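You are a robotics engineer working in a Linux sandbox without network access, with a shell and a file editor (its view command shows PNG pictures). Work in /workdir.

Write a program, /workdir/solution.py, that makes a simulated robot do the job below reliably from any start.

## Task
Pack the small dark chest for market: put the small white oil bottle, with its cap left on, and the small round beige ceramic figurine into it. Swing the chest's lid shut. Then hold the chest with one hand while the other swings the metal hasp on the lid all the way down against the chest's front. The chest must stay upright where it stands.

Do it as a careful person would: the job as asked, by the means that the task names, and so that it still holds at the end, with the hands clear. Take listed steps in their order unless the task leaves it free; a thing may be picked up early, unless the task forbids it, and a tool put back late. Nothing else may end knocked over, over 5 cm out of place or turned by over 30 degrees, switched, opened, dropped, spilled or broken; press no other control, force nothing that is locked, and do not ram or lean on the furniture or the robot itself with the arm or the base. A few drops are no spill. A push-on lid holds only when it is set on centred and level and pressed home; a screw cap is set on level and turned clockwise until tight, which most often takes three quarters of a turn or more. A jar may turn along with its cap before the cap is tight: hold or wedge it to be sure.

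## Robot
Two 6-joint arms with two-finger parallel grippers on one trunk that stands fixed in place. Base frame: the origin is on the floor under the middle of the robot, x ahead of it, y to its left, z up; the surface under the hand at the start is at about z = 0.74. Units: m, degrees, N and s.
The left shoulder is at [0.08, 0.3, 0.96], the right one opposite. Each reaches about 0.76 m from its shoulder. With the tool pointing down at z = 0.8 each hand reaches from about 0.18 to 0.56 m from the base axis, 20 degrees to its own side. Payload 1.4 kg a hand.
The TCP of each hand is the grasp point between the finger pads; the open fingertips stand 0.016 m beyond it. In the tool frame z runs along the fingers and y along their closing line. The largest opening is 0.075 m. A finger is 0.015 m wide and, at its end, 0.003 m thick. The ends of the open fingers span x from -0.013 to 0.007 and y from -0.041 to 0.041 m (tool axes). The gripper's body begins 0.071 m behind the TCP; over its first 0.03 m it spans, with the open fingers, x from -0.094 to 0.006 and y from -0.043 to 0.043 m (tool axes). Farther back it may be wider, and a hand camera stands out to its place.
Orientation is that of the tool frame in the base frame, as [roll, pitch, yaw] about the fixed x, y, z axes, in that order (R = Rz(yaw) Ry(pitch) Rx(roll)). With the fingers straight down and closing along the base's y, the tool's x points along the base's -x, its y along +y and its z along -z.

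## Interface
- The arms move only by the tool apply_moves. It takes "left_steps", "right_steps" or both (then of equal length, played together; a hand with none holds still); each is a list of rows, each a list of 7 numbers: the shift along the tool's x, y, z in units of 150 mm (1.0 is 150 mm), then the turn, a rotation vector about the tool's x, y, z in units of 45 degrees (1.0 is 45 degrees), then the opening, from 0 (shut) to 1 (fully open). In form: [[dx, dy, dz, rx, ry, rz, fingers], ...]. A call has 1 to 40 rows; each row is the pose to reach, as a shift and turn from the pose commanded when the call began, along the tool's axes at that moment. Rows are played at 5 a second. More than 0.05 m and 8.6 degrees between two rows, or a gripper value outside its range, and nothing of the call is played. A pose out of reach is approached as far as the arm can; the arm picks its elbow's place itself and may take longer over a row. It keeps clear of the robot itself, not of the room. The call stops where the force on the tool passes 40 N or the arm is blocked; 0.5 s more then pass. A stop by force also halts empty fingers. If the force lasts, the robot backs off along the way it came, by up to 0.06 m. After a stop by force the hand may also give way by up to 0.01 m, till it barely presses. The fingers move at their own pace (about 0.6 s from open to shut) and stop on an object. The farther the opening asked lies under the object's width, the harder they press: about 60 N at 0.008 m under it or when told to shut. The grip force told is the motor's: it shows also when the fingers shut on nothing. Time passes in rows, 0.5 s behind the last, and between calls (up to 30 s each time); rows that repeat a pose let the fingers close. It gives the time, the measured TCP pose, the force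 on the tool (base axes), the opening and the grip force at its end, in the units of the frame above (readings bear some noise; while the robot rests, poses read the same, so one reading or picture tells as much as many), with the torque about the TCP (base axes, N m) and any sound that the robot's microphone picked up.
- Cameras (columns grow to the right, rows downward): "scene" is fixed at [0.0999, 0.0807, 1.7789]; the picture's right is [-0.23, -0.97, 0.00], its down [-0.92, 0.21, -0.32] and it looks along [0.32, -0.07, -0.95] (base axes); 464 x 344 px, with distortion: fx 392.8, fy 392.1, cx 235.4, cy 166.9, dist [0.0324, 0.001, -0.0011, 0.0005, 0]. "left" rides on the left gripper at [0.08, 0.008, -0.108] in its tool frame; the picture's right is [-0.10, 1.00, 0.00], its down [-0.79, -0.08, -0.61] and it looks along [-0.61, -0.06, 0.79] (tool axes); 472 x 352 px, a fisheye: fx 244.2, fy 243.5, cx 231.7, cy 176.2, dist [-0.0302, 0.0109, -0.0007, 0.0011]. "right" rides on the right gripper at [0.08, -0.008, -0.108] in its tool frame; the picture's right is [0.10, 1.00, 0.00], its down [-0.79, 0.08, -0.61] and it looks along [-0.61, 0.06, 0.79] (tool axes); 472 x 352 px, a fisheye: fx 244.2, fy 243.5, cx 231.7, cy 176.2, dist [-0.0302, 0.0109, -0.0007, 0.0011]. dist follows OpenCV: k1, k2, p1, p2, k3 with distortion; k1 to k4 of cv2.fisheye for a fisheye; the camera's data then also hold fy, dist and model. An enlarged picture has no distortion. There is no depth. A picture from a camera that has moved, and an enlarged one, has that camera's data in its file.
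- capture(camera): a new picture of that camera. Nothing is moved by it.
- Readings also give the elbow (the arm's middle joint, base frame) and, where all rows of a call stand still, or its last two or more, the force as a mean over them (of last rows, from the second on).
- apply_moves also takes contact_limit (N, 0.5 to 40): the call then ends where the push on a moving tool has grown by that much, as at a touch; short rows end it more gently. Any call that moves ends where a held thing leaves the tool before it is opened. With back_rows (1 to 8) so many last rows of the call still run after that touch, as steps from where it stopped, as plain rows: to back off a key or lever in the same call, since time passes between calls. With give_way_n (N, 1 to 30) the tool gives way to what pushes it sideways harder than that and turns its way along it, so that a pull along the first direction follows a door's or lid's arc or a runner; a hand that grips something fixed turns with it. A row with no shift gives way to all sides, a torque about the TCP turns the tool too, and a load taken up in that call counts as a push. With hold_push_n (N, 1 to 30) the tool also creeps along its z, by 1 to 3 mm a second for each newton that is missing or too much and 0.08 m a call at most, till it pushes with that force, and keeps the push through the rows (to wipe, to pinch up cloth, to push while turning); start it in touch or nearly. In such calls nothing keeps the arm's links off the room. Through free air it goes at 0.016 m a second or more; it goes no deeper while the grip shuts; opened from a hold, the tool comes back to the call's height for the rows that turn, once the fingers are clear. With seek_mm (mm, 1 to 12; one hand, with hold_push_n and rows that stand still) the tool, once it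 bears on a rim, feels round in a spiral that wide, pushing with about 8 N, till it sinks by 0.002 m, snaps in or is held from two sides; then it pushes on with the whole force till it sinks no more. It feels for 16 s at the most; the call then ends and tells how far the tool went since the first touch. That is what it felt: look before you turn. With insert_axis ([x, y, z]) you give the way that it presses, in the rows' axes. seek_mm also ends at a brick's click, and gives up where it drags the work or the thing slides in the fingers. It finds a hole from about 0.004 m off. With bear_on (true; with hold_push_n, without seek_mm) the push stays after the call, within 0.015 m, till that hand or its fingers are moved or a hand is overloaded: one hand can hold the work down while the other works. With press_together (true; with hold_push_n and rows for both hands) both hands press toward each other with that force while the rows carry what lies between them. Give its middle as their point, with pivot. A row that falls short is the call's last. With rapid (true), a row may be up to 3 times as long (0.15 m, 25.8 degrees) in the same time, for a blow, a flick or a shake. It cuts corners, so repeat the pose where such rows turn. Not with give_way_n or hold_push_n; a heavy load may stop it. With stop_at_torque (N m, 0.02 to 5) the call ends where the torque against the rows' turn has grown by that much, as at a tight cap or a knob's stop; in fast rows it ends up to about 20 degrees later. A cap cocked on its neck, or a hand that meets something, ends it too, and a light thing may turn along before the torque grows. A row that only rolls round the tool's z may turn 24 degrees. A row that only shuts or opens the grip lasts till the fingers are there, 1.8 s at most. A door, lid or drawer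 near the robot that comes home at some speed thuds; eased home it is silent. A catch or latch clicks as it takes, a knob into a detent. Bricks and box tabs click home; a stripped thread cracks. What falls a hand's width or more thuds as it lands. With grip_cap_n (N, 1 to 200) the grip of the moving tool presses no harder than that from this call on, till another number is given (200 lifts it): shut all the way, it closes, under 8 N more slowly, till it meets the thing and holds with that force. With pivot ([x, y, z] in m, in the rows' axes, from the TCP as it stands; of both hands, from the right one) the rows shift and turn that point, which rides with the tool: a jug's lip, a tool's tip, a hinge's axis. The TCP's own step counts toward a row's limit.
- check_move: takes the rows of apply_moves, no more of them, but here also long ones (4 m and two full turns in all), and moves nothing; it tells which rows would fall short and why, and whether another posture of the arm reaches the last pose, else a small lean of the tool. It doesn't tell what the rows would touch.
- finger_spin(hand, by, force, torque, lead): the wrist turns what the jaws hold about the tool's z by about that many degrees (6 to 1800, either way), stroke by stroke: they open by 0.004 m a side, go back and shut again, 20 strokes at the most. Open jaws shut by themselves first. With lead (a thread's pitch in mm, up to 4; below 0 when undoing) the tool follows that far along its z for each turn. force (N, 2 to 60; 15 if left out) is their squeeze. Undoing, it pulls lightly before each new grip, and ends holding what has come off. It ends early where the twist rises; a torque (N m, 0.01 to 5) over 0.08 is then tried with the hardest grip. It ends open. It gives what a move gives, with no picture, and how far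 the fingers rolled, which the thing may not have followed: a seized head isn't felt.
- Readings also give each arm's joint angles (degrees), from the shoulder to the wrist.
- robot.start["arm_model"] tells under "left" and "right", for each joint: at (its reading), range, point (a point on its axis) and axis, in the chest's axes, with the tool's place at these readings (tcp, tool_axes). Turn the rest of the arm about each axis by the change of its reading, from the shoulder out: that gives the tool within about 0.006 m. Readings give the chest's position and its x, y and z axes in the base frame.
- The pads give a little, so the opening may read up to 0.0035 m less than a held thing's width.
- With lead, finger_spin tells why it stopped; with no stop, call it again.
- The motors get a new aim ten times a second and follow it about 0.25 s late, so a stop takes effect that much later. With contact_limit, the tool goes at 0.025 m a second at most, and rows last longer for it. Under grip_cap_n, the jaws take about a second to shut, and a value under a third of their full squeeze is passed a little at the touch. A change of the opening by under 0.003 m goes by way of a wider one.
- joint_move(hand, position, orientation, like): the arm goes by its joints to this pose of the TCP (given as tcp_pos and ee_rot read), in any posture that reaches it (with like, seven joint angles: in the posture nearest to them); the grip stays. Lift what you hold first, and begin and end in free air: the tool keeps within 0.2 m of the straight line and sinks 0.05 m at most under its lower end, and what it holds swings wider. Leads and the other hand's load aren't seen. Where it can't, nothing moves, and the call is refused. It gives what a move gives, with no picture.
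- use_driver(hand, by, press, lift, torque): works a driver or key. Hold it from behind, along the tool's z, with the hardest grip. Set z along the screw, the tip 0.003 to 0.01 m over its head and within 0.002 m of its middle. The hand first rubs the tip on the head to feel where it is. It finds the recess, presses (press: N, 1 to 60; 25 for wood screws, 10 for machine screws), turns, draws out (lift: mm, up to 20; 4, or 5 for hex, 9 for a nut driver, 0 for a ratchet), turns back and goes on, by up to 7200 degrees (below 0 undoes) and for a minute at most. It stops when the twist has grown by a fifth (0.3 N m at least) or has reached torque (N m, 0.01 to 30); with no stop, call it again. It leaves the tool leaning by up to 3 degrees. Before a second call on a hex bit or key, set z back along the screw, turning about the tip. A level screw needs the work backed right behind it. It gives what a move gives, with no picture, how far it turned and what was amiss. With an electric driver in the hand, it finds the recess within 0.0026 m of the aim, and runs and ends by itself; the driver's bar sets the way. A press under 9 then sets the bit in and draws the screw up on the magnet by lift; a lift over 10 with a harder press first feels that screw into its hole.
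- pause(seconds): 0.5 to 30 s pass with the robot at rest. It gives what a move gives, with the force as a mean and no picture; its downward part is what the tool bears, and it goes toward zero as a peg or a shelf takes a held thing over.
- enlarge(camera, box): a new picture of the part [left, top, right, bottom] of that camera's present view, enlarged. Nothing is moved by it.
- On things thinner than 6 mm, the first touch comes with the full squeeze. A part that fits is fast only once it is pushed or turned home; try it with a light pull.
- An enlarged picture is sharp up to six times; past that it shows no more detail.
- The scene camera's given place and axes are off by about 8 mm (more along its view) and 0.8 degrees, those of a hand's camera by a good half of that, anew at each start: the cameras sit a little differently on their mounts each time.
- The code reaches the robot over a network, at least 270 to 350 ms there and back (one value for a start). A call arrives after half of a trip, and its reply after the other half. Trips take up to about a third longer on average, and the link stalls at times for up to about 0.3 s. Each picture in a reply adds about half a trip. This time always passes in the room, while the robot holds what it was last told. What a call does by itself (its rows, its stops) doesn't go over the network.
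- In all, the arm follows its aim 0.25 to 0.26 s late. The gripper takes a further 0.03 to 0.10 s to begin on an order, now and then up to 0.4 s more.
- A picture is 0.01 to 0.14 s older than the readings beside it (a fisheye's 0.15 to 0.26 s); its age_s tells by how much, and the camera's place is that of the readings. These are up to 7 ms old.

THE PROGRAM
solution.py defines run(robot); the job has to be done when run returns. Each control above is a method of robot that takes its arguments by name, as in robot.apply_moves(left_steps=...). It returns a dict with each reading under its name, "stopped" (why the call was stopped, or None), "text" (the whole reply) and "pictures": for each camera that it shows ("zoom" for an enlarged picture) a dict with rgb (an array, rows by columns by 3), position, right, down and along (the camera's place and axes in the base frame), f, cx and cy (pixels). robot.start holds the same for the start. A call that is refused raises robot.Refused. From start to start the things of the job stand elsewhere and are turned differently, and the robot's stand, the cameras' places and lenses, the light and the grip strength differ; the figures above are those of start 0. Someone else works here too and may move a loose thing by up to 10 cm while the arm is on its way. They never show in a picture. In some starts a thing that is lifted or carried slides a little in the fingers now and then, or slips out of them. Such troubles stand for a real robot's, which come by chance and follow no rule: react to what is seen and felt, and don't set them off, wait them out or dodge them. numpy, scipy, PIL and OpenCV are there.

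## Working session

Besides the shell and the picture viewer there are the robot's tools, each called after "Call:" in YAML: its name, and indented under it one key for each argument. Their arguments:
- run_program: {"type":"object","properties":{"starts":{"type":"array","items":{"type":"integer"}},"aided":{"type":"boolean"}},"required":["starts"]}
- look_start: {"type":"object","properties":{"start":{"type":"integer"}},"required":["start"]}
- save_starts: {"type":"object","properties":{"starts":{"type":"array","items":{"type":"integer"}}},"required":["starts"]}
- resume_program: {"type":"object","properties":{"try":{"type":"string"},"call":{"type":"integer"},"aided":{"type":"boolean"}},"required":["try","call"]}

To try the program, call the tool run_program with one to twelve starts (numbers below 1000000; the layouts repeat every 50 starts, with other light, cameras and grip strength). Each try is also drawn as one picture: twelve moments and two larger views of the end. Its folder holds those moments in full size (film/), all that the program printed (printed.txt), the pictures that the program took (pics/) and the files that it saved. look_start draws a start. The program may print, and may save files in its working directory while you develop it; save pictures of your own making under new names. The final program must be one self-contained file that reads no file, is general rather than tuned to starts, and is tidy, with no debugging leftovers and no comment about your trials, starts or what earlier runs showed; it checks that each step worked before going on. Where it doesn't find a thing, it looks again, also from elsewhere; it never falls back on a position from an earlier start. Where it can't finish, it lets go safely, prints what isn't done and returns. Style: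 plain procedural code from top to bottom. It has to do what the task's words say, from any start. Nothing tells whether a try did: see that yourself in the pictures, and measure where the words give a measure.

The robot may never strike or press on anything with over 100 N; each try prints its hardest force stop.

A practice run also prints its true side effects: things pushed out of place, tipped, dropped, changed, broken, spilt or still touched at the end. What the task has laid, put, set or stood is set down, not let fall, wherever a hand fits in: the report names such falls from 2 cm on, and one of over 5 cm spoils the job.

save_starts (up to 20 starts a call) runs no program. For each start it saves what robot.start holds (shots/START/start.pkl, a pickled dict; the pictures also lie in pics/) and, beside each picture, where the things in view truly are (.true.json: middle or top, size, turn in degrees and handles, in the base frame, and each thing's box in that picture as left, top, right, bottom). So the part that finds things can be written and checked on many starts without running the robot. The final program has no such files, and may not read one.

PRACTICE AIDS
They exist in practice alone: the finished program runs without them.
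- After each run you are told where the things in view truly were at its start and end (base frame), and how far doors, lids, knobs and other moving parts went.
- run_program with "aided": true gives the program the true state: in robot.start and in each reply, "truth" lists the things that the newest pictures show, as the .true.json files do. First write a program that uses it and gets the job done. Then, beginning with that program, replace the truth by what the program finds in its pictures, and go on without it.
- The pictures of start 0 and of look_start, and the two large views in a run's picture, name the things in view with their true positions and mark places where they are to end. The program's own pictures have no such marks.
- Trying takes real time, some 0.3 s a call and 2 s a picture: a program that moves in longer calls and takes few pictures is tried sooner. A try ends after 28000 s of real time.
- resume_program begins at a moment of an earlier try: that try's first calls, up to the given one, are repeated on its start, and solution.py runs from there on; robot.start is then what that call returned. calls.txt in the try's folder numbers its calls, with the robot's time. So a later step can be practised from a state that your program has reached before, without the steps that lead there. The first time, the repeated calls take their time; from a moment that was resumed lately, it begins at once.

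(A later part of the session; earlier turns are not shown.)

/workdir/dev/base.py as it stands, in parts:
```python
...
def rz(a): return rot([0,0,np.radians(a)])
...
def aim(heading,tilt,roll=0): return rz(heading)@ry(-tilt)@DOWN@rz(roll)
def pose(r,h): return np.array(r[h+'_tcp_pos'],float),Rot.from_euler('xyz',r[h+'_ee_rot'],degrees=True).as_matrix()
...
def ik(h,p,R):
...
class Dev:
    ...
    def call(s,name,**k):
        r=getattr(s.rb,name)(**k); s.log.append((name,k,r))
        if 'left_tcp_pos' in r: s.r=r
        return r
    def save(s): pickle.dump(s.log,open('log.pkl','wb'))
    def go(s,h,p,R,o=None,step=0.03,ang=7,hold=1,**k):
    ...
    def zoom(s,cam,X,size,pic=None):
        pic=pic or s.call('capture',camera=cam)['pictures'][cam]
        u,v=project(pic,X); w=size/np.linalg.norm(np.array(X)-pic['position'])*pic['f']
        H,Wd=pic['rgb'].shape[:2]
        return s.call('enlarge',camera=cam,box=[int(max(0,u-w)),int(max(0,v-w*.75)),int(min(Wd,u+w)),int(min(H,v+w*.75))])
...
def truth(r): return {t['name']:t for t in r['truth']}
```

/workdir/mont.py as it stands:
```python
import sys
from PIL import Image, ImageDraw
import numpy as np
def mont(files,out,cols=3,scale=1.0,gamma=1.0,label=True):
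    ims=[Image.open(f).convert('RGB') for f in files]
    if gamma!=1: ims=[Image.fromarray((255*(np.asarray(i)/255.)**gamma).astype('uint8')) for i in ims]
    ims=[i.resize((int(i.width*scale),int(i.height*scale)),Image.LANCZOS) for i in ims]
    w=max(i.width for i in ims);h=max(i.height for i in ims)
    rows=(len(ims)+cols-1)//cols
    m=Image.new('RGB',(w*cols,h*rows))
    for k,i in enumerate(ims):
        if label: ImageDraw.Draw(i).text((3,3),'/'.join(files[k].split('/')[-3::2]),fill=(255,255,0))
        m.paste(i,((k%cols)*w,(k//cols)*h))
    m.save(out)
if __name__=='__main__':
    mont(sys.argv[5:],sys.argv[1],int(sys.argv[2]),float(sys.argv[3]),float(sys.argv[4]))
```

```bash
cd /workdir; cat > g4.py <<'E'
import sys; sys.path.insert(0,'dev')
from base import *
def hand(op):
    P=[]
    zs=np.arange(0.016,-0.0751,-0.003)
    for z in zs:
        x0=np.interp(-z,[-.016,.012,.03,.042,.048,.052,.075],[-.007,-.031,-.047,-.062,-.075,-.094,-.094]); t=np.interp(-z,[-.016,.012,.058],[.003,.008,.026])
        for s in(1,-1):
            for x in np.linspace(x0,.006,8): P.append((x,s*(op/2+t),z))
            for x in (x0,.006): P.append((x,s*op/2,z))
    for z in(-.071,-.085,-.1):
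        for x in np.linspace(-.094,.006,11):
            for y in(-.043,.043): P.append((x,y,z))
    for a in np.radians(np.arange(0,360,30)):
        for z in(-.12,-.15,-.18,-.2): P.append((-.044+.031*np.cos(a),.031*np.sin(a),z))
    for x in np.linspace(-.01,.1,12): P.append((x,0,-.113))
    for y in(-.02,.02): P+= [(.082,y,-.104),(.1,y,-.12),(.068,y,-.12),(-.094,y,-.115)]
    return np.array(P)
def boxd(P,c,h):
    q=np.abs(P-c)-h; return np.linalg.norm(np.maximum(q,0),axis=-1)+np.minimum(q.max(-1),0)
def clear(P):
    u,v,z=P[...,0],P[...,1],P[...,2]
    ring=np.maximum(np.minimum(.043-abs(u),.063-abs(v)),np.maximum(abs(u)-.05,abs(v)-.07))
    d=np.where(z>.135,np.hypot(np.maximum(ring,0),z-.135),ring)
    a=np.radians(100); du,dz=u-.05,z-.136
    L=np.stack([-du*np.cos(a)+dz*np.sin(a),v,du*np.sin(a)+dz*np.cos(a)],-1)
    return np.minimum(d,boxd(L,[.05,0,.0225],[.05,.07,.0225])).min(-1)
if __name__=='__main__':
  for name,rad,op,h,v0 in(('bottle',.015,.028,.008+.080,-.02),('fig',.0275,.028,.008+.064,.0),('fig',.0275,.028,.008+.064,.018),('fig+8',.0275,.028,.016+.064,.018),('fig+15',.0275,.028,.023+.064,.018)):
    print(name,v0); H=hand(op)
    for hd in(-90,-75,-60,-45,-30,-15,0,15,30,45,60,75,90):
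        row=[]
        for t in(10,20,25,30,35,40,50):
            Q=H@aim(hd,t).T
            us=np.arange(-.028,.0281,.002)
            c=np.minimum(clear(Q[None]+np.stack([us,0*us+v0,0*us+h],-1)[:,None]),.043-rad-abs(us))
            row.append('%5.1f(%3d)'%(c.max()*1000,us[c.argmax()]*1000))
        print('%4d'%hd,*row)
E
python3 g4.py
```

```text
bottle -0.02
 -90  -3.4(-26)   5.0(  0)   4.0(  0)   3.2(  0)   3.0(  0)   3.0(  0)  -0.0(  0)
 -75  -3.4(-18)   0.8(  0)   1.0(  1)   0.7(  5)   1.6(  7)   2.2(  9)   0.4( 13)
 -60  -3.2(-14)  -3.2(-12)  -3.0(-10)  -2.7( -4)  -2.8( -8)  -3.1(  9)  -2.7(  9)
 -45  -4.2(-28)  -3.3(-18)  -3.2(-16)  -2.9( -6)  -2.7( -2)  -2.7(  1)  -2.8( -6)
 -30  -9.5(-28)  -3.2(-22)  -3.0(-14)  -2.9(-14)  -2.5(  0)  -2.8( -2)  -2.6( 11)
 -15  -8.6(-28)  -3.3(-20)  -2.8(-12)  -2.9( -2)  -0.8(  3)  -0.1( 11)  -1.8( 23)
   0  -1.7(-28)   1.8(-16)   4.0(-10)   3.2( -4)   3.0(  1)   3.0(  9)   0.0( 17)
  15  -8.6(-28)  -3.3(-20)  -2.8(-12)  -3.2(-26)  -2.9(  1)  -3.2(-18)  -3.2(-18)
  30  -9.5(-28)  -3.2(-22)  -3.1(-18)  -3.0(-14)  -3.2(-16)  -3.3(-28)  -3.5(-28)
  45  -4.2(-28)  -3.3(-18)  -3.4(-26)  -2.9( -6)  -2.7( -2)  -3.5(-28)  -3.3(-26)
  60  -3.3(-24)  -3.2(-12)  -3.0(-10)  -3.5(-28)  -2.8( -8)  -3.1(  9)  -3.1(  9)
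  75  -1.1( -6)   0.7(  0)   1.0(  1)   0.7(  5)  -2.9(  0)  -3.4(-18)  -3.4(-26)
  90   6.2(  0)   5.0(  0)   4.0(  0)   3.2(  0)   2.5(  0)  -3.4(-26)  -3.2(-24)
fig 0.0
 -90  -0.6( -2)   1.7(  0)  -0.0(  0)  -0.0(  0)  -0.0(  0)  -0.0(  0)  -1.0(  0)
 -75  -3.1(-10)  -3.1( -4)  -2.8(  1)  -2.6(  3)  -2.3(  7)  -3.1(  9)  -3.4(-16)
 -60  -4.5(-20)  -3.2(-12)  -3.0(-10)  -3.2( -8)  -3.1( -8)  -3.3(  1)  -3.5(-18)
 -45 -10.5(-24)  -4.5(-20)  -3.3(-14)  -3.3(-14)  -2.7( -2)  -3.2(  5)  -3.2(-14)
 -30 -12.5(-28)  -6.5(-22)  -3.1(-18)  -2.9(-14)  -3.1( -4)  -3.1( -2)  -3.4( -8)
 -15 -11.9(-26)  -4.5(-20)  -3.1(-14)  -3.0(-10)  -2.8(  1)  -3.0(  9)  -2.5(  9)
   0  -8.5(-24)  -1.9(-16)  -0.6( -8)   0.2(  0)   1.6(  5)  -0.5( 15)  -2.4(-10)
  15 -11.9(-26)  -4.5(-20)  -3.1(-14)  -3.0(-10)  -2.8(  1)  -3.0(  9)  -2.5(  9)
  30 -12.5(-28)  -6.5(-22)  -3.1(-18)  -2.9(-14)  -3.1( -4)  -3.1( -2)  -3.4( -8)
  45 -10.5(-24)  -4.5(-20)  -3.3(-14)  -3.3(-14)  -2.7( -2)  -3.2(  5)  -3.2(-14)
  60  -4.5(-20)  -3.2(-12)  -3.0(-10)  -3.2( -8)  -3.1( -8)  -3.3(  1)  -3.5(-18)
  75  -3.1(-10)  -3.1( -4)  -2.8(  1)  -2.6(  3)  -2.3(  7)  -3.1(  9)  -3.4(-16)
  90  -0.6( -2)   1.7(  0)  -0.0(  0)  -0.0(  0)  -0.0(  0)  -0.0(  0)  -1.0(  0)
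fig 0.018
 -90   3.0(  0)   1.7(  0)  -0.0(  0)  -0.0(  0)  -2.4( -2)  -3.3(-16)  -2.9( -2)
 -75  -3.1(-10)  -3.1( -4)  -2.8(  1)  -3.2( -4)  -2.8(  5)  -3.4(-14)  -3.2( -8)
 -60  -4.5(-20)  -3.2(-12)  -3.5(-18)  -3.4(-18)  -3.1( -8)  -3.3(  1)  -3.4(-18)
 -45 -10.5(-24)  -4.5(-20)  -3.3(-14)  -3.3(-14)  -3.4(-18)  -3.3( -6)  -3.5(-18)
 -30 -12.5(-28)  -6.5(-22)  -3.5(-18)  -3.2(-14)  -3.3(-16)  -3.3(-18)  -3.3( -8)
 -15 -11.9(-26)  -4.5(-20)  -3.1(-14)  -3.4(-16)  -3.3( -8)  -3.3(-18)  -3.4(-18)
   0  -8.5(-24)  -1.9(-16)  -0.6( -8)   0.2(  0)   1.6(  5)  -0.5( 15)  -2.4(-10)
  15 -11.9(-26)  -4.5(-20)  -3.1(-14)  -3.0(-10)  -2.8(  1)  -3.0(  9)  -2.5(  9)
  30 -12.5(-28)  -6.5(-22)  -3.1(-18)  -2.9(-14)  -3.1( -4)  -2.8( -2)  -3.1( -4)
  45 -10.5(-24)  -4.5(-20)  -3.3(-14)  -3.3(-14)  -2.7( -2)  -3.2(  5)  -2.8( -6)
  60  -4.0(-18)  -3.5(-18)  -3.0(-10)  -3.2( -8)  -3.1( -8)  -3.3(  1)  -3.0( 11)
  75  -3.4(-18)  -2.5(  1)  -2.8(  1)  -2.6(  3)  -2.3(  7)  -3.1(  9)  -2.7( 11)
  90  -2.9( -4)   1.0(  0)  -0.0(  0)  -0.0(  0)  -0.0(  0)  -0.0(  0)  -0.0(  0)
fig+8 0.018
 -90   3.6(  0)   3.0(  0)   3.0(  0)   3.0(  0)  -0.6(  0)  -3.3(-16)  -2.9( -4)
 -75  -2.9( -4)  -2.3(  0)  -1.7(  3)  -1.8(  3)  -2.8(  5)  -3.4(-14)  -3.2( -8)
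 -60  -4.5(-20)  -3.2(-12)  -3.0(-10)  -3.4(-18)  -3.1(-18)  -3.3(  7)  -3.0( 11)
 -45  -9.5(-24)  -3.9(-18)  -3.3(-14)  -3.3(-14)  -2.8( -2)  -3.3( -6)  -3.5(-18)
 -30 -12.5(-28)  -5.2(-20)  -3.5(-18)  -3.2(-18)  -3.3(-16)  -3.3(-18)  -3.3( -8)
 -15 -12.0(-26)  -4.5(-20)  -3.1(-18)  -3.4(-16)  -3.3( -8)  -3.1(-18)  -3.2(-18)
   0  -8.5(-24)  -0.5(-16)   1.4(-10)   2.0( -2)   2.0(  5)   2.0( 11)  -1.5( 15)
  15 -12.0(-26)  -4.5(-20)  -3.1(-18)  -3.0(-10)  -2.8(  1)  -3.0(  9)  -2.5(  9)
  30 -12.5(-28)  -5.2(-20)  -3.1(-16)  -2.9(-14)  -3.0( -2)  -2.8( -2)  -2.7(  1)
  45  -9.5(-24)  -3.9(-18)  -3.3(-14)  -3.3(-14)  -2.7( -2)  -3.0(  5)  -2.8( -6)
  60  -4.0(-18)  -3.5(-18)  -3.0(-10)  -3.2(-14)  -3.1(-18)  -3.3(  7)  -3.0( 11)
  75  -3.4(-18)  -1.3(  1)  -1.7(  3)  -0.7(  5)  -1.7(  9)  -1.5( 11)  -2.4( 13)
  90  -2.5( -6)   3.0(  0)   3.0(  0)   3.0(  0)  -0.0(  0)  -0.0(  0)  -0.0(  0)
fig+15 0.018
 -90   5.9(  0)   4.6(  0)   3.8(  0)   3.0(  0)   3.0(  0)  -1.4( -4)  -2.9( -4)
 -75  -1.1( -6)   0.1(  0)   0.2(  1)   0.5(  5)  -2.8(  3)  -3.4(-18)  -3.2( -8)
 -60  -3.4(-18)  -3.2(-12)  -3.0(-10)  -3.4(-18)  -2.8( -8)  -3.1(  9)  -2.7(  9)
 -45  -8.5(-24)  -3.3(-18)  -3.2(-16)  -2.9( -6)  -2.8( -6)  -2.7(  1)  -3.5(-18)
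 -30 -11.6(-26)  -4.5(-20)  -3.0(-14)  -3.2(-18)  -3.3(-16)  -3.3(-18)  -3.3( -8)
 -15 -10.8(-26)  -3.8(-18)  -2.8(-12)  -2.9(-16)  -3.3(-14)  -3.1(-18)  -3.2(-18)
   0  -7.8(-22)  -0.4(-14)   3.9(-10)   4.8( -2)   5.0(  3)   3.2(  9)  -1.5( 15)
  15 -10.8(-26)  -3.8(-18)  -2.8(-12)  -2.9(-16)  -2.3(  5)  -0.1( 11)  -2.4(  9)
  30 -11.6(-26)  -4.5(-20)  -3.0(-14)  -2.9(-14)  -2.5(  0)  -2.8( -2)  -2.6( 11)
  45  -8.5(-24)  -3.3(-18)  -3.2(-16)  -2.9( -6)  -2.7( -2)  -2.7(  1)  -2.8( -6)
  60  -3.4(-18)  -3.2(-12)  -3.0(-10)  -2.7( -4)  -2.8( -8)  -3.1(  9)  -2.7(  9)
  75  -3.4(-18)   0.1(  0)   0.2(  1)   0.5(  5)   1.4(  7)   1.9(  9)  -0.0( 13)
  90  -2.5( -8)   4.6(  0)   3.8(  0)   3.0(  0)   3.0(  0)   2.5(  0)  -0.0(  0)
```

```bash
cd /workdir; cat > dev/x3.py <<'E'
def chest(r):
    T=truth(r); c=T['small dark chest']; psi=c['yaw']+90
    return np.array([*c['centre'][:2],0.74])+rz(psi)@[0.006,0,0],psi
def run(robot):
    D=Dev(robot); T=truth(robot.start); S=robot.start['pictures']['scene']
    C,psi=chest(robot.start); h='right'
    try:
        D.go(h,[0.40,-0.2,0.97],aim(40,20))
        for hd,t,op,u in ((90,15,0.06,0),(90,15,0.05,0),(90,15,0.04,0),(90,15,0.028,0),(0,33,0.028,0.003),(0,33,0.06,0.003),(30,35,0.028,0.003),(45,35,0.028,0.003)):
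            R=aim(psi+hd,t); p=C+rz(psi)@[u,0,0.16]
            if hd==0 and op<0.03: D.go(h,C+rz(psi)@[-0.05,0,0.2],aim(psi+80,20)); D.go(h,C+rz(psi)@[-0.05,0,0.2],R)
            D.go(h,p,R,o=op/0.075,hold=3)
            D.go(h,p+(p-pose(D.r,h)[0])*0.7,R)
            p1=D.cmd[h][0]
            for z in (0.03,0.045,0.06,0.07,0.08,0.09,0.10,0.11):
                r=D.go(h,p1-[0,0,z],R,step=0.006,hold=2)
                P=pose(r,h)[0]
                print('   ##',hd,t,op,'z',z,'tcp',((P-C)@rz(psi)*1000).round(1),'F',r[h+'_wrist_force'],truth(r)['small dark chest']['centre'],truth(r)['small dark chest']['yaw'],truth(r)['small dark chest']['tilt'])
                if r[h+'_wrist_force'][2]>9 or r['stopped']: break
            D.zoom('scene',C+[0.0,0,0.14],0.13,S)
            D.go(h,p1,R)
            C,psi=chest(D.call('capture',camera='scene'))
    finally: D.save()
E
cat dev/base.py dev/x3.py > solution.py
python3 - <<'E'
import sys; sys.path.insert(0,'.')
from solution import *
for hd,t in ((83,15),(-7,33),(38,35)):
  for z in (0.94,0.9,0.8): print(ik('right',np.array([0.431,0.096,z]),aim(hd,t)))
E
```

```text
None
None
[ 46.83800699  74.86563348   0.          25.47310171  67.45460678
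  81.21533027 -35.22084313]
[ 51.70014939  62.41754094   0.          20.19966416  78.73952091
 117.73432389  54.05924063]
[ 51.70014939  55.74769885   0.          42.40270523  63.20632192
 117.73432389  54.05924063]
[ 51.70014939  58.60049765   0.          59.92387778  42.83235057
 117.73432389  54.05924063]
[47.94603917 40.07347882  0.         63.66961884 41.66349361 95.68553164
  8.17423898]
[47.94603917 40.87462723  0.         71.44004026 33.09192377 95.68553164
  8.17423898]
[47.94603917 48.26740126  0.         82.26566288 14.87352713 95.68553164
  8.17423898]
```

```bash
cd /workdir; python3 - <<'E'
import sys; sys.path.insert(0,'.')
from solution import *
for hd,t in ((90,15),(0,33),(45,35)):
  for z in (0.94,0.9,0.8): print(ik('right',np.array([0.411,-0.05,z]),aim(hd,t)))
E
```

```text
[ 35.41020024  33.86528767   0.          68.61718097  68.69243039
  77.82232691 -53.64656333]
[ 35.41020024  34.41574292   0.          76.84889422  59.91026189
  77.82232691 -53.64656333]
[ 35.41020024  41.2584209    0.          89.26954454  40.64693359
  77.82232691 -53.64656333]
[ 40.04236247  19.13149685   0.          93.7482149   40.6852711
 110.51151391  35.1756261 ]
[ 40.04236247  21.16073911   0.         100.31416518  32.09007856
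 110.51151391  35.1756261 ]
[ 40.04236247  31.35697011   0.         110.60166863  11.60634411
 110.51151391  35.1756261 ]
[ 33.9527015   14.09250947   0.         101.99638743  29.41299955
  83.68997036  -9.08630553]
[ 33.9527015   16.59109707   0.         108.26892784  20.64187154
  83.68997036  -9.08630553]
[ 33.9527015   28.20864967   0.         118.0575111   -0.76426431
  83.68997036  -9.08630553]
```

Call:
run_program:
  starts: [2]
  aided: true

```text
start 2: the program ran to its end; ended at 148 s after 97 calls; force stops 0; side effects: none; picture: runs/007_start2/film.png
truly, at the start (base frame, m): cream hen figurine middle [0.466, 0.138, 0.777], turned 156.0 degrees; small dark chest middle [0.405, -0.05, 0.807], turned -90.0 degrees; small oil bottle middle [0.371, -0.22, 0.781], turned -90.0 degrees; chest lid middle [0.489, -0.05, 0.922], turned to 100.0 degrees (shut 0.0, open 100.0); chest hasp middle [0.511, -0.05, 1.0], turned to 120.0 degrees (shut 0.0, open 120.0); lid middle [0.371, -0.22, 0.818], turned -90.0 degrees; marker pen middle [0.569, -0.32, 0.749], turned -82.0 degrees; wire bow middle [0.648, 0.25, 0.75], turned -90.0 degrees; front end fondant slice middle [0.41, 0.685, 0.784], turned -90.0 degrees; second fondant slice middle [0.45, 0.685, 0.784], turned -90.0 degrees; third fondant slice middle [0.49, 0.685, 0.784], turned -90.0 degrees; rear end fondant slice middle [0.53, 0.685, 0.784], turned -90.0 degrees; green plastic board middle [0.49, 0.685, 0.746], turned -90.0 degrees
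truly, at the end (base frame, m): cream hen figurine middle [0.466, 0.138, 0.777], turned 156.0 degrees; small dark chest middle [0.382, -0.067, 0.807], turned -74.0 degrees; small oil bottle middle [0.371, -0.22, 0.781], turned -90.0 degrees; chest lid middle [0.463, -0.044, 0.922], turned to 100.0 degrees (shut 0.0, open 100.0); chest hasp middle [0.483, -0.038, 1.001], turned to 119.7 degrees (shut 0.0, open 120.0); lid middle [0.371, -0.22, 0.818], turned -90.0 degrees; wire bow middle [0.648, 0.25, 0.75], turned -90.0 degrees; marker pen middle [0.569, -0.32, 0.749], turned -82.0 degrees; front end fondant slice middle [0.41, 0.685, 0.784], turned -90.0 degrees; second fondant slice middle [0.45, 0.685, 0.784], turned -90.0 degrees; third fondant slice middle [0.49, 0.685, 0.784], turned -90.0 degrees; rear end fondant slice middle [0.53, 0.685, 0.784], turned -90.0 degrees; green plastic board middle [0.49, 0.685, 0.746], turned -90.0 degrees
truly, parts that move: chest lid turns from 0 (shut) to 100 (open) degrees: 100 at the start, 100 to 100 on the way, 100 at the end; chest hasp turns from 0 (shut) to 120 (open) degrees: 120 at the start, 118.7 to 120 on the way, 119.7 at the end
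 [ 0.8 -1.4 -6.9] deg [-0.5  0.3  0.1] F [0.2, 0.3, -1.8] q [35.6, 10.9, 0.0, 116.5, 18.1, 91.0, 1.0] ik [ 35.8  10.1   0.  116.   18.9  91.    1.4] None
87 right to [ 0.388 -0.068  0.9  ] err mm [0.4 0.6 1.5] deg [ 0.2 -0.7 -0.3] F [-2.9, -0.9, -0.5] q [31.5, 11.7, 0.0, 113.8, 22.2, 74.4, -23.8] ik [ 31.3  12.2   0.  113.4  22.9  74.  -24.2] None
88 right to [ 0.387 -0.068  0.899] err mm [0.6 0.8 1.7] deg [ 0.1 -0.6 -0.4] F [-1.6, -0.3, 1.0] q [31.4, 11.8, 0.0, 113.8, 22.2, 74.4, -23.8] ik [ 31.2  12.2   0.  113.6  22.6  74.  -24.2] None
89 right to [ 0.387 -0.068  0.869] err mm [1.9 1.4 4. ] deg [ 0.1 -0.6 -0.4] F [0.1, 0.2, 2.0] q [31.4, 14.7, 0.0, 117.1, 16.1, 74.4, -23.8] ik [ 31.2  15.1   0.  117.5  15.9  74.  -24.2] None
   ## 45 35 0.028 z 0.03 tcp [  4.8   0.5 133. ] F [0.1, 0.2, 2.0] [0.379, -0.07, 0.807] -75.0 0
90 right to [ 0.387 -0.068  0.854] err mm [2.4 1.9 4.3] deg [ 0.1 -0.6 -0.4] F [-0.6, 0.3, 2.3] q [31.4, 16.4, 0.0, 118.7, 12.7, 74.4, -23.8] ik [ 31.2  16.8   0.  119.2  12.5  74.  -24.2] None
   ## 45 35 0.028 z 0.045 tcp [  5.4   0.9 118.3] F [-0.6, 0.3, 2.3] [0.379, -0.07, 0.807] -75.0 0
91 right to [ 0.387 -0.068  0.839] err mm [2.3 1.9 4.5] deg [ 0.1 -0.6 -0.4] F [1.0, 1.3, 1.9] q [31.5, 18.2, 0.0, 120.3, 9.2, 74.5, -23.8] ik [ 31.2  18.7   0.  120.7   9.1  74.  -24.2] None
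   ## 45 35 0.028 z 0.06 tcp [  5.3   0.9 103.5] F [1.0, 1.3, 1.9] [0.379, -0.07, 0.807] -75.0 0
92 right to [ 0.387 -0.068  0.829] err mm [ 4.9  4.3 12.6] deg [ 1.1 -1.5 -0.2] F [-1.4, 0.3, 5.9] q [31.4, 18.5, 0.0, 121.0, 7.0, 74.1, -23.8] ik [ 31.2  20.    0.  121.6   6.8  74.  -24.2] None
   ## 45 35 0.028 z 0.07 tcp [  8.5   2.5 101.6] F [-1.4, 0.3, 5.9] [0.38, -0.069, 0.807] -75.0 0
93 right to [ 0.387 -0.068  0.819] err mm [10.6  9.5 21.4] deg [ 2.5 -2.8  0.1] F [-3.7, -1.8, 8.5] q [31.3, 19.3, 0.0, 121.3, 4.1, 73.4, -23.8] ik [ 31.2  21.5   0.  122.4   4.6  74.  -24.2] None
   ## 45 35 0.028 z 0.08 tcp [ 15.3   6.1 100.4] F [-3.7, -1.8, 8.5] [0.384, -0.066, 0.807] -75.0 0
94 right to [ 0.387 -0.068  0.809] err mm [14.9 14.1 30.4] deg [ 3.9 -3.5  0.4] F [-2.3, -2.5, 12.9] q [31.2, 20.0, 0.0, 121.3, 2.0, 72.5, -23.7] ik [ 31.2  23.    0.  123.1   2.4  74.  -24.2] None
   ## 45 35 0.028 z 0.09 tcp [20.6  9.4 99.4] F [-2.3, -2.5, 12.9] [0.386, -0.064, 0.807] -75.0 0
96 right to [ 0.387 -0.068  0.899] err mm [-0.7  1.  -6.1] deg [0.2 0.7 0.2] F [-1.3, -1.0, -3.3] q [31.2, 13.1, 0.0, 113.9, 22.0, 73.4, -24.2] ik [ 31.2  12.2   0.  113.6  22.6  74.  -24.2] None
```

```bash
cd /workdir; grep '##' runs/007_start2/printed.txt; python3 mont.py pics/a.png 4 1 0.6 runs/007_start2/pics/*zoom.png
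```

```text
   ## 90 15 0.06 z 0.03 tcp [  2.3   0.7 134.1] F [0.1, -0.5, 0.8] [0.405, -0.05, 0.807] -90.0 0
   ## 90 15 0.06 z 0.045 tcp [  0.5  -0.4 121.5] F [-0.3, -0.1, 2.5] [0.405, -0.05, 0.807] -90.0 0
   ## 90 15 0.06 z 0.06 tcp [  0.6  -0.4 114.3] F [1.1, 1.2, 8.0] [0.405, -0.05, 0.808] -90.0 0
   ## 90 15 0.06 z 0.07 tcp [-1.000e-01 -1.000e-01  1.126e+02] F [1.0, 0.6, 11.7] [0.405, -0.05, 0.808] -90.0 0
   ## 90 15 0.05 z 0.03 tcp [  3.4   1.9 143.6] F [0.1, -0.4, 1.7] [0.405, -0.05, 0.807] -90.0 0
   ## 90 15 0.05 z 0.045 tcp [  2.9   2.3 126.8] F [0.3, -1.2, 0.8] [0.405, -0.05, 0.807] -90.0 0
   ## 90 15 0.05 z 0.06 tcp [  3.1   2.4 113.2] F [0.9, -0.6, 1.5] [0.405, -0.05, 0.807] -90.0 0
   ## 90 15 0.05 z 0.07 tcp [  1.7   1.7 106.3] F [-0.9, -0.7, 3.3] [0.405, -0.05, 0.808] -90.0 0
   ## 90 15 0.05 z 0.08 tcp [  1.4   1.7 102.6] F [0.9, -0.4, 7.0] [0.406, -0.05, 0.808] -90.0 1
   ## 90 15 0.05 z 0.09 tcp [  1.4   1.9 101.4] F [-0.5, -0.1, 11.6] [0.406, -0.05, 0.808] -90.0 1
   ## 90 15 0.04 z 0.03 tcp [  0.4   0.4 137.4] F [0.1, 0.6, 0.8] [0.405, -0.05, 0.807] -90.0 0
   ## 90 15 0.04 z 0.045 tcp [  0.6   0.7 124.2] F [0.0, 1.0, 0.7] [0.405, -0.05, 0.807] -90.0 0
   ## 90 15 0.04 z 0.06 tcp [  1.4   1.  109.2] F [0.0, 0.2, 2.3] [0.405, -0.05, 0.807] -90.0 0
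   ## 90 15 0.04 z 0.07 tcp [ 1.3  1.8 97.7] F [1.2, 0.1, 2.0] [0.405, -0.05, 0.807] -90.0 0
   ## 90 15 0.04 z 0.08 tcp [ 0.1  1.1 91.7] F [-0.7, 0.2, 2.8] [0.405, -0.05, 0.808] -90.0 0
   ## 90 15 0.04 z 0.09 tcp [ 0.3  1.2 90.3] F [1.0, -0.1, 7.9] [0.405, -0.05, 0.808] -90.0 0
   ## 90 15 0.04 z 0.1 tcp [ 0.4  1.4 89.1] F [-0.2, 0.3, 11.7] [0.405, -0.05, 0.808] -90.0 0
   ## 90 15 0.028 z 0.03 tcp [  0.3   0.9 137.7] F [-0.8, 0.2, 2.4] [0.405, -0.051, 0.807] -90.0 0
   ## 90 15 0.028 z 0.045 tcp [  0.2   1.1 123.5] F [-0.5, 0.2, 1.8] [0.405, -0.051, 0.807] -90.0 0
   ## 90 15 0.028 z 0.06 tcp [  1.2   1.7 108.8] F [0.1, 0.8, 1.3] [0.405, -0.051, 0.807] -90.0 0
   ## 90 15 0.028 z 0.07 tcp [ 0.4  1.7 97.7] F [2.7, 1.0, 1.5] [0.405, -0.051, 0.807] -90.0 0
   ## 90 15 0.028 z 0.08 tcp [ 0.5  1.2 87.7] F [0.5, 1.4, 1.2] [0.405, -0.051, 0.807] -90.0 0
   ## 90 15 0.028 z 0.09 tcp [ 1.5  2.2 79. ] F [0.0, -0.1, 2.3] [0.405, -0.051, 0.807] -90.0 0
   ## 90 15 0.028 z 0.1 tcp [ 4.8  4.4 77.1] F [-1.3, 0.8, 3.9] [0.405, -0.051, 0.808] -90.0 0
   ## 90 15 0.028 z 0.11 tcp [11.   8.7 73.9] F [-0.8, 0.3, 6.2] [0.409, -0.052, 0.808] -88.0 1
   ## 0 33 0.028 z 0.03 tcp [  7.    2.6 136.1] F [-0.2, 0.3, 2.0] [0.407, -0.052, 0.807] -88.0 0
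   ## 0 33 0.028 z 0.045 tcp [  7.8   3.  120.9] F [-0.1, 0.6, 2.1] [0.407, -0.052, 0.807] -88.0 0
   ## 0 33 0.028 z 0.06 tcp [  6.8   2.2 106. ] F [-0.5, 0.9, 2.0] [0.407, -0.052, 0.807] -88.0 0
   ## 0 33 0.028 z 0.07 tcp [ 7.2  2.1 95. ] F [-0.6, 0.0, 3.0] [0.407, -0.052, 0.807] -88.0 0
   ## 0 33 0.028 z 0.08 tcp [ 7.5  2.4 83.6] F [-0.4, 1.4, 1.4] [0.407, -0.052, 0.807] -88.0 0
   ## 0 33 0.028 z 0.09 tcp [ 7.5  2.7 77. ] F [-1.0, 0.8, 2.2] [0.407, -0.052, 0.808] -88.0 0
   ## 0 33 0.028 z 0.1 tcp [11.9  5.6 71.1] F [-1.0, 1.5, 3.4] [0.41, -0.053, 0.808] -87.0 1
   ## 0 33 0.028 z 0.11 tcp [15.1  7.2 63.3] F [-1.8, 0.7, 4.5] [0.411, -0.053, 0.809] -87.0 2
   ## 0 33 0.06 z 0.03 tcp [  4.9   0.5 138.8] F [0.0, -0.2, 1.6] [0.392, -0.06, 0.807] -87.0 0
   ## 0 33 0.06 z 0.045 tcp [  4.7   0.7 123.4] F [0.0, 0.1, 2.0] [0.392, -0.06, 0.807] -87.0 0
   ## 0 33 0.06 z 0.06 tcp [  4.4   0.8 107.7] F [-0.3, -0.8, 2.5] [0.392, -0.06, 0.807] -87.0 0
   ## 0 33 0.06 z 0.07 tcp [ 4.9  1.4 98.2] F [0.8, 0.5, 2.0] [0.392, -0.06, 0.807] -87.0 0
   ## 0 33 0.06 z 0.08 tcp [ 5.4  2.  88.2] F [0.3, -0.2, 1.4] [0.392, -0.06, 0.807] -87.0 0
   ## 0 33 0.06 z 0.09 tcp [ 4.8  2.  77.5] F [0.3, -0.5, 2.1] [0.392, -0.06, 0.807] -87.0 0
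   ## 0 33 0.06 z 0.1 tcp [ 8.3  3.3 73.7] F [-1.9, -1.1, 5.4] [0.393, -0.06, 0.808] -86.0 0
   ## 0 33 0.06 z 0.11 tcp [12.3  5.2 66.2] F [-1.5, -0.1, 4.5] [0.395, -0.06, 0.809] -86.0 1
   ## 30 35 0.028 z 0.03 tcp [  4.5   0.5 136. ] F [-0.1, 1.1, 3.1] [0.378, -0.067, 0.807] -86.0 0
   ## 30 35 0.028 z 0.045 tcp [  4.7   1.  121.6] F [-0.6, 0.2, 3.0] [0.378, -0.067, 0.807] -86.0 0
   ## 30 35 0.028 z 0.06 tcp [  4.9   1.1 106.1] F [1.0, 0.6, 2.1] [0.378, -0.067, 0.807] -86.0 0
   ## 30 35 0.028 z 0.07 tcp [  6.7   2.1 101.1] F [-2.7, 0.6, 3.2] [0.379, -0.067, 0.808] -85.0 0
   ## 30 35 0.028 z 0.08 tcp [13.3  6.4 99.2] F [-3.0, -1.3, 6.7] [0.383, -0.066, 0.808] -84.0 0
   ## 30 35 0.028 z 0.09 tcp [20.2 11.2 97.7] F [-1.8, -1.0, 8.6] [0.387, -0.064, 0.808] -83.0 0
   ## 30 35 0.028 z 0.1 tcp [27.  15.  95.1] F [-2.0, -1.7, 10.9] [0.391, -0.063, 0.807] -81.0 0
   ## 45 35 0.028 z 0.03 tcp [  4.8   0.5 133. ] F [0.1, 0.2, 2.0] [0.379, -0.07, 0.807] -75.0 0
   ## 45 35 0.028 z 0.045 tcp [  5.4   0.9 118.3] F [-0.6, 0.3, 2.3] [0.379, -0.07, 0.807] -75.0 0
   ## 45 35 0.028 z 0.06 tcp [  5.3   0.9 103.5] F [1.0, 1.3, 1.9] [0.379, -0.07, 0.807] -75.0 0
   ## 45 35 0.028 z 0.07 tcp [  8.5   2.5 101.6] F [-1.4, 0.3, 5.9] [0.38, -0.069, 0.807] -75.0 0
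   ## 45 35 0.028 z 0.08 tcp [ 15.3   6.1 100.4] F [-3.7, -1.8, 8.5] [0.384, -0.066, 0.807] -75.0 0
   ## 45 35 0.028 z 0.09 tcp [20.6  9.4 99.4] F [-2.3, -2.5, 12.9] [0.386, -0.064, 0.807] -75.0 0
```

View /workdir/pics/a.png

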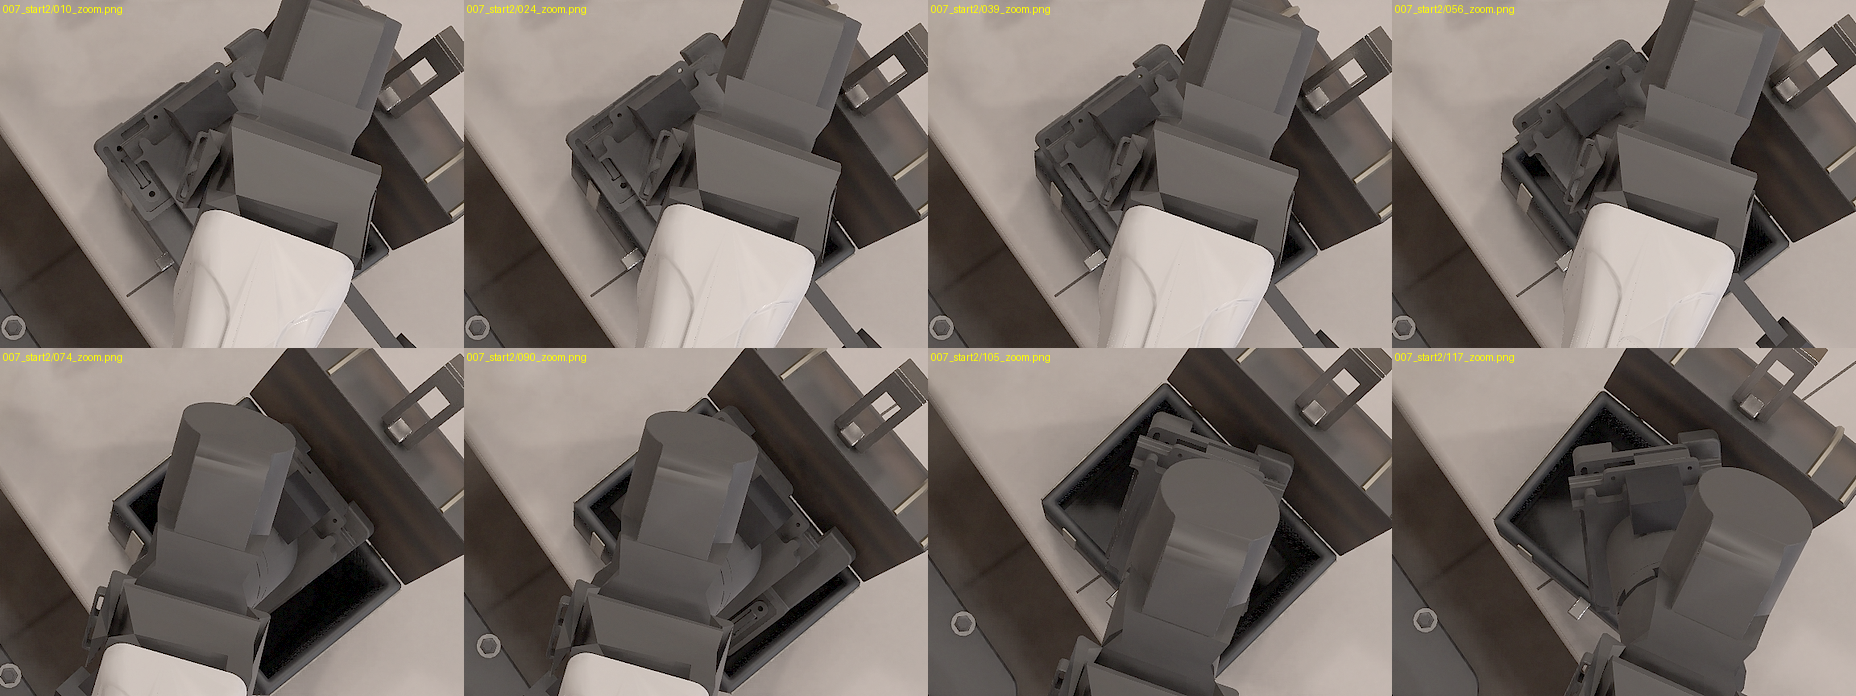

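```bash
cd /workdir; cat >> dev/base.py <<'E'
def chest(r):
    T=truth(r); c=T['small dark chest']; psi=c['yaw']+90
    return np.array([*c['centre'][:2],0.74])+rz(psi)@[0.006,0,0],psi
def lidp(f,h,v,a):
    a=np.radians(a); return np.array([.05-f*np.cos(a)+h*np.sin(a),v,.136+f*np.sin(a)+h*np.cos(a)])
def state(r):
    T=truth(r); c=T['small dark chest']
    return (T.get('chest lid',{}).get('now'),T.get('chest hasp',{}).get('now'),c['centre'],c['yaw'],c['tilt'],[l for l in r['text'].split('\n') if 'sound' in l or 'heard' in l])
E
cat > dev/x4.py <<'E'
def run(robot):
    D=Dev(robot); T=truth(robot.start); S=robot.start['pictures']['scene']
    C,psi=chest(robot.start); h='right'
    W=lambda X:C+rz(psi)@X
    try:
        D.go(h,[0.45,-0.25,0.97],aim(40,40),o=0)
        R=aim(psi+70,60)
        D.go(h,W(lidp(.08,.06,-.12,100)),R)
        D.go(h,W(lidp(.08,.06,-.05,100)),R)
        for a in range(90,-11,-10):
            r=D.go(h,W(lidp(.08,.042,-.05,a)),R,step=0.005,hold=2)
            print('##',a,state(r),r[h+'_wrist_force'])
            if a in(60,30): print('## wait',state(D.call('pause',seconds=2)))
        D.go(h,W([-.03,-.12,.22]),R)
        D.zoom('scene',C+[0.0,0,0.14],0.13,S)
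        # hasp from above
        R=aim(psi+45,50)
        hp=lambda l,n,a:np.array([-.054-l*np.sin(np.radians(a))-n*np.cos(np.radians(a)),0,.145-l*np.cos(np.radians(a))+n*np.sin(np.radians(a))])
        tip=lambda X,R:W(X)-R@[0.002,0,0.016]
        D.go(h,tip(hp(.036,.04,120),R),R)
        D.call('capture',camera=h)
        for a in range(120,-21,-10):
            r=D.go(h,tip(hp(.038,.003,max(a,0))+[max(0,-a)*.0005,0,0],R),R,step=0.004,hold=2)
            print('##',a,state(r),r[h+'_wrist_force'],((pose(r,h)[0]-D.cmd[h][0])*1000).round(1))
            if a in(90,40): D.zoom('scene',C+[-0.04,0,0.12],0.09,S)
        D.go(h,tip(hp(.038,.05,0),R),R)
        D.zoom('scene',C+[-0.04,0,0.12],0.09,S)
        D.zoom(h,C+[-0.05,0,0.12],0.09)
        print('##',state(D.r))
    finally: D.save()
E
cat dev/base.py dev/x4.py > solution.py
```

```text
(no output)
```

Call:
run_program:
  starts: [2]
  aided: true

```text
start 2: the program ran to its end; ended at 68 s after 41 calls; force stops 0; side effects: none; picture: runs/008_start2/film.png
truly, at the start (base frame, m): cream hen figurine middle [0.466, 0.138, 0.777], turned 156.0 degrees; small dark chest middle [0.405, -0.05, 0.807], turned -90.0 degrees; small oil bottle middle [0.371, -0.22, 0.781], turned -90.0 degrees; chest lid middle [0.489, -0.05, 0.922], turned to 100.0 degrees (shut 0.0, open 100.0); chest hasp middle [0.511, -0.05, 1.0], turned to 120.0 degrees (shut 0.0, open 120.0); lid middle [0.371, -0.22, 0.818], turned -90.0 degrees; marker pen middle [0.569, -0.32, 0.749], turned -82.0 degrees; wire bow middle [0.648, 0.25, 0.75], turned -90.0 degrees; front end fondant slice middle [0.41, 0.685, 0.784], turned -90.0 degrees; second fondant slice middle [0.45, 0.685, 0.784], turned -90.0 degrees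; third fondant slice middle [0.49, 0.685, 0.784], turned -90.0 degrees; rear end fondant slice middle [0.53, 0.685, 0.784], turned -90.0 degrees; green plastic board middle [0.49, 0.685, 0.746], turned -90.0 degrees
truly, at the end (base frame, m): cream hen figurine middle [0.466, 0.138, 0.777], turned 156.0 degrees; small dark chest middle [0.415, -0.051, 0.807], turned -92.0 degrees; small oil bottle middle [0.371, -0.22, 0.781], turned -90.0 degrees; chest lid middle [0.42, -0.051, 0.896], turned to -0.0 degrees (shut 0.0, open 100.0); chest hasp middle [0.36, -0.049, 0.854], turned to 8.3 degrees (shut 0.0, open 120.0); lid middle [0.371, -0.22, 0.818], turned -90.0 degrees; wire bow middle [0.648, 0.25, 0.75], turned -90.0 degrees; marker pen middle [0.569, -0.32, 0.749], turned -82.0 degrees; front end fondant slice middle [0.41, 0.685, 0.784], turned -90.0 degrees; second fondant slice middle [0.45, 0.685, 0.784], turned -90.0 degrees; third fondant slice middle [0.49, 0.685, 0.784], turned -90.0 degrees; rear end fondant slice middle [0.53, 0.685, 0.784], turned -90.0 degrees; green plastic board middle [0.49, 0.685, 0.746], turned -90.0 degrees
truly, parts that move: chest lid turns from 0 (shut) to 100 (open) degrees: 100 at the start, -0 to 100 on the way, -0 at the end; chest hasp turns from 0 (shut) to 120 (open) degrees: 120 at the start, 6.9 to 120 on the way, 8.3 at the end; opened carton front flap turns from 0 (shut) to 150 (open) degrees: -0 at the start, -0 to -0 on the way, -0 at the end; opened carton left flap turns from 0 (shut) to 150 (open) degrees: -0 at the start, -0 to -0 on the way, -0 at the end
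 [-1.1, 0.1, 2.8] q [42.8, -3.9, 0.0, 146.7, -13.5, 88.4, -1.3] ik [ 42.5  -3.4   0.  146.8 -13.3  88.1  -1.6] None
## 50 (-0.0, 49.6, [0.404, -0.052, 0.807], -90.0, 0, []) [-1.1, 0.1, 2.8] [0.3 2.4 3.1]
30 right to [ 0.323 -0.058  0.87 ] err mm [-0.6  2.6  2.6] deg [ 0.4 -0.3 -0.1] F [-1.3, 0.0, 2.6] q [42.3, -2.2, 0.0, 146.8, -15.1, 88.0, -1.6] ik [ 41.8  -1.8   0.  146.7 -14.9  87.6  -2. ] None
## 40 (-0.0, 40.5, [0.404, -0.052, 0.807], -90.0, 0, []) [-1.3, 0.0, 2.6] [-0.6  2.6  2.6]
32 right to [ 0.328 -0.058  0.865] err mm [-2.5  0.7  0.7] deg [ 0.2 -0.1 -0.1] F [-1.6, -0.1, 1.2] q [41.6, -0.6, 0.0, 146.8, -16.3, 87.4, -2.1] ik [ 4.110e+01 -1.000e-01  0.000e+00  1.464e+02 -1.620e+01  8.700e+01
 -2.500e+00] None
## 30 (-0.0, 32.4, [0.404, -0.052, 0.807], -90.0, 0, []) [-1.6, -0.1, 1.2] [-2.5  0.7  0.7]
33 right to [ 0.333 -0.058  0.862] err mm [-2.8 -0.   0.2] deg [ 0.3 -0.2 -0.1] F [-3.6, -2.1, 0.6] q [40.6, 1.0, 0.0, 146.5, -17.7, 86.7, -2.7] ik [ 40.3   1.5   0.  145.8 -17.2  86.4  -3.1] None
## 20 (-0.0, 21.7, [0.404, -0.052, 0.807], -90.0, 0, []) [-3.6, -2.1, 0.6] [-2.8 -0.   0.2]
34 right to [ 0.34  -0.058  0.86 ] err mm [-3.2  0.1 -0.5] deg [ 0.1  0.1 -0.1] F [-3.0, -0.9, 1.4] q [39.8, 2.5, 0.0, 145.5, -17.9, 86.0, -3.2] ik [ 39.4   3.    0.  144.9 -17.7  85.7  -3.6] None
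## 10 (-0.0, 10.9, [0.404, -0.052, 0.807], -90.0, 0, []) [-3.0, -0.9, 1.4] [-3.2  0.1 -0.5]
35 right to [ 0.346 -0.058  0.859] err mm [-6.4  0.7 -0.3] deg [0.4 0.4 0.3] F [-3.7, -1.5, 1.4] q [39.1, 3.3, 0.0, 144.9, -18.0, 84.9, -3.6] ik [ 38.5   4.2   0.  143.9 -17.9  85.1  -4.2] None
## 0 (-0.0, 8.0, [0.405, -0.052, 0.807], -90.0, 0, []) [-3.7, -1.5, 1.4] [-6.4  0.7 -0.3]
36 right to [ 0.351 -0.058  0.859] err mm [-6.8  2.2 -0.5] deg [0.5 0.5 0.7] F [-4.8, -1.9, 0.4] q [38.5, 4.3, 0.0, 143.9, -17.9, 84.0, -4.0] ik [ 37.9   5.    0.  143.  -17.8  84.6  -4.6] None
## -10 (-0.0, 7.2, [0.409, -0.051, 0.807], -91.0, 0, []) [-4.8, -1.9, 0.4] [-6.8  2.2 -0.5]
37 right to [ 0.356 -0.058  0.859] err mm [-6.7  2.6 -0.6] deg [0.7 0.6 0.8] F [-5.2, -1.3, 0.7] q [37.8, 5.2, 0.0, 142.9, -17.9, 83.3, -4.5] ik [ 37.3   5.8   0.  142.1 -17.6  84.1  -5. ] None
## -20 (-0.0, 6.9, [0.415, -0.05, 0.807], -92.0, 0, []) [-5.2, -1.3, 0.7] [-6.7  2.6 -0.6]
38 right to [ 0.299 -0.058  0.859] err mm [ 3.1 -0.  -1.2] deg [-0.1  0.   0.2] F [4.1, 1.3, 0.0] q [44.9, -2.6, 0.0, 151.1, -18.5, 89.7, -0.3] ik [ 45.5  -3.3   0.  151.5 -18.2  90.4   0.3] None
## (-0.0, 8.3, [0.415, -0.051, 0.807], -92.0, 0, [])
```

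```bash
cd /workdir; grep '##' runs/008_start2/printed.txt | head -22; python3 mont.py pics/a.png 3 1.3 0.6 runs/008_start2/pics/*zoom.png runs/008_start2/pics/0[1-3]*right.png
```

```text
## 90 (86.8, 120.0, [0.405, -0.05, 0.807], -90.0, 0, []) [5.2, -1.1, 0.8]
## 80 (77.2, 120.0, [0.405, -0.05, 0.807], -90.0, 0, []) [5.3, -0.1, -0.5]
## 70 (66.1, 120.0, [0.405, -0.05, 0.807], -90.0, 0, []) [4.0, -1.3, -0.1]
## 60 (-0.0, 106.5, [0.405, -0.05, 0.807], -90.0, 0, ['heard: thud']) [4.5, -0.4, 0.3]
## wait (-0.0, 106.5, [0.405, -0.05, 0.807], -90.0, 0, [])
## 50 (-0.0, 106.5, [0.405, -0.05, 0.807], -90.0, 0, []) [3.8, -0.8, 1.2]
## 40 (-0.0, 106.5, [0.405, -0.05, 0.807], -90.0, 0, []) [4.3, -1.2, 0.0]
## 30 (-0.0, 106.5, [0.405, -0.05, 0.807], -90.0, 0, []) [4.5, -0.1, 0.0]
## wait (-0.0, 106.5, [0.405, -0.05, 0.807], -90.0, 0, [])
## 20 (-0.0, 106.5, [0.405, -0.05, 0.807], -90.0, 0, []) [3.3, 0.0, 0.8]
## 10 (-0.0, 106.4, [0.405, -0.05, 0.807], -90.0, 0, []) [2.8, -1.1, 1.9]
## 0 (-0.0, 106.4, [0.405, -0.05, 0.807], -90.0, 0, []) [3.5, -0.3, 2.5]
## -10 (-0.0, 106.3, [0.405, -0.05, 0.807], -90.0, 0, []) [2.8, 0.0, 5.9]
## 120 (-0.0, 104.5, [0.404, -0.052, 0.807], -90.0, 0, []) [1.7, -0.5, 1.8] [ 1.4 -0.1  0.2]
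## 110 (-0.0, 97.8, [0.404, -0.052, 0.807], -90.0, 0, []) [3.0, 1.9, 0.6] [1.  0.1 1.1]
## 100 (-0.0, 92.2, [0.404, -0.052, 0.807], -90.0, 0, []) [0.9, -0.2, 1.3] [ 1.1 -0.   3. ]
## 90 (-0.0, 85.9, [0.404, -0.052, 0.807], -90.0, 0, []) [1.5, -0.1, 1.3] [1.6 0.1 4.1]
## 80 (-0.0, 78.9, [0.404, -0.052, 0.807], -90.0, 0, []) [2.1, -0.3, 2.8] [1.1 0.5 4.3]
## 70 (-0.0, 69.6, [0.404, -0.052, 0.807], -90.0, 0, []) [0.7, -0.3, 2.6] [0.8 1.2 4.7]
## 60 (-0.0, 58.4, [0.404, -0.052, 0.807], -90.0, 0, []) [-0.5, 1.0, 1.9] [0.9 2.3 3.4]
## 50 (-0.0, 49.6, [0.404, -0.052, 0.807], -90.0, 0, []) [-1.1, 0.1, 2.8] [0.3 2.4 3.1]
## 40 (-0.0, 40.5, [0.404, -0.052, 0.807], -90.0, 0, []) [-1.3, 0.0, 2.6] [-0.6  2.6  2.6]
```

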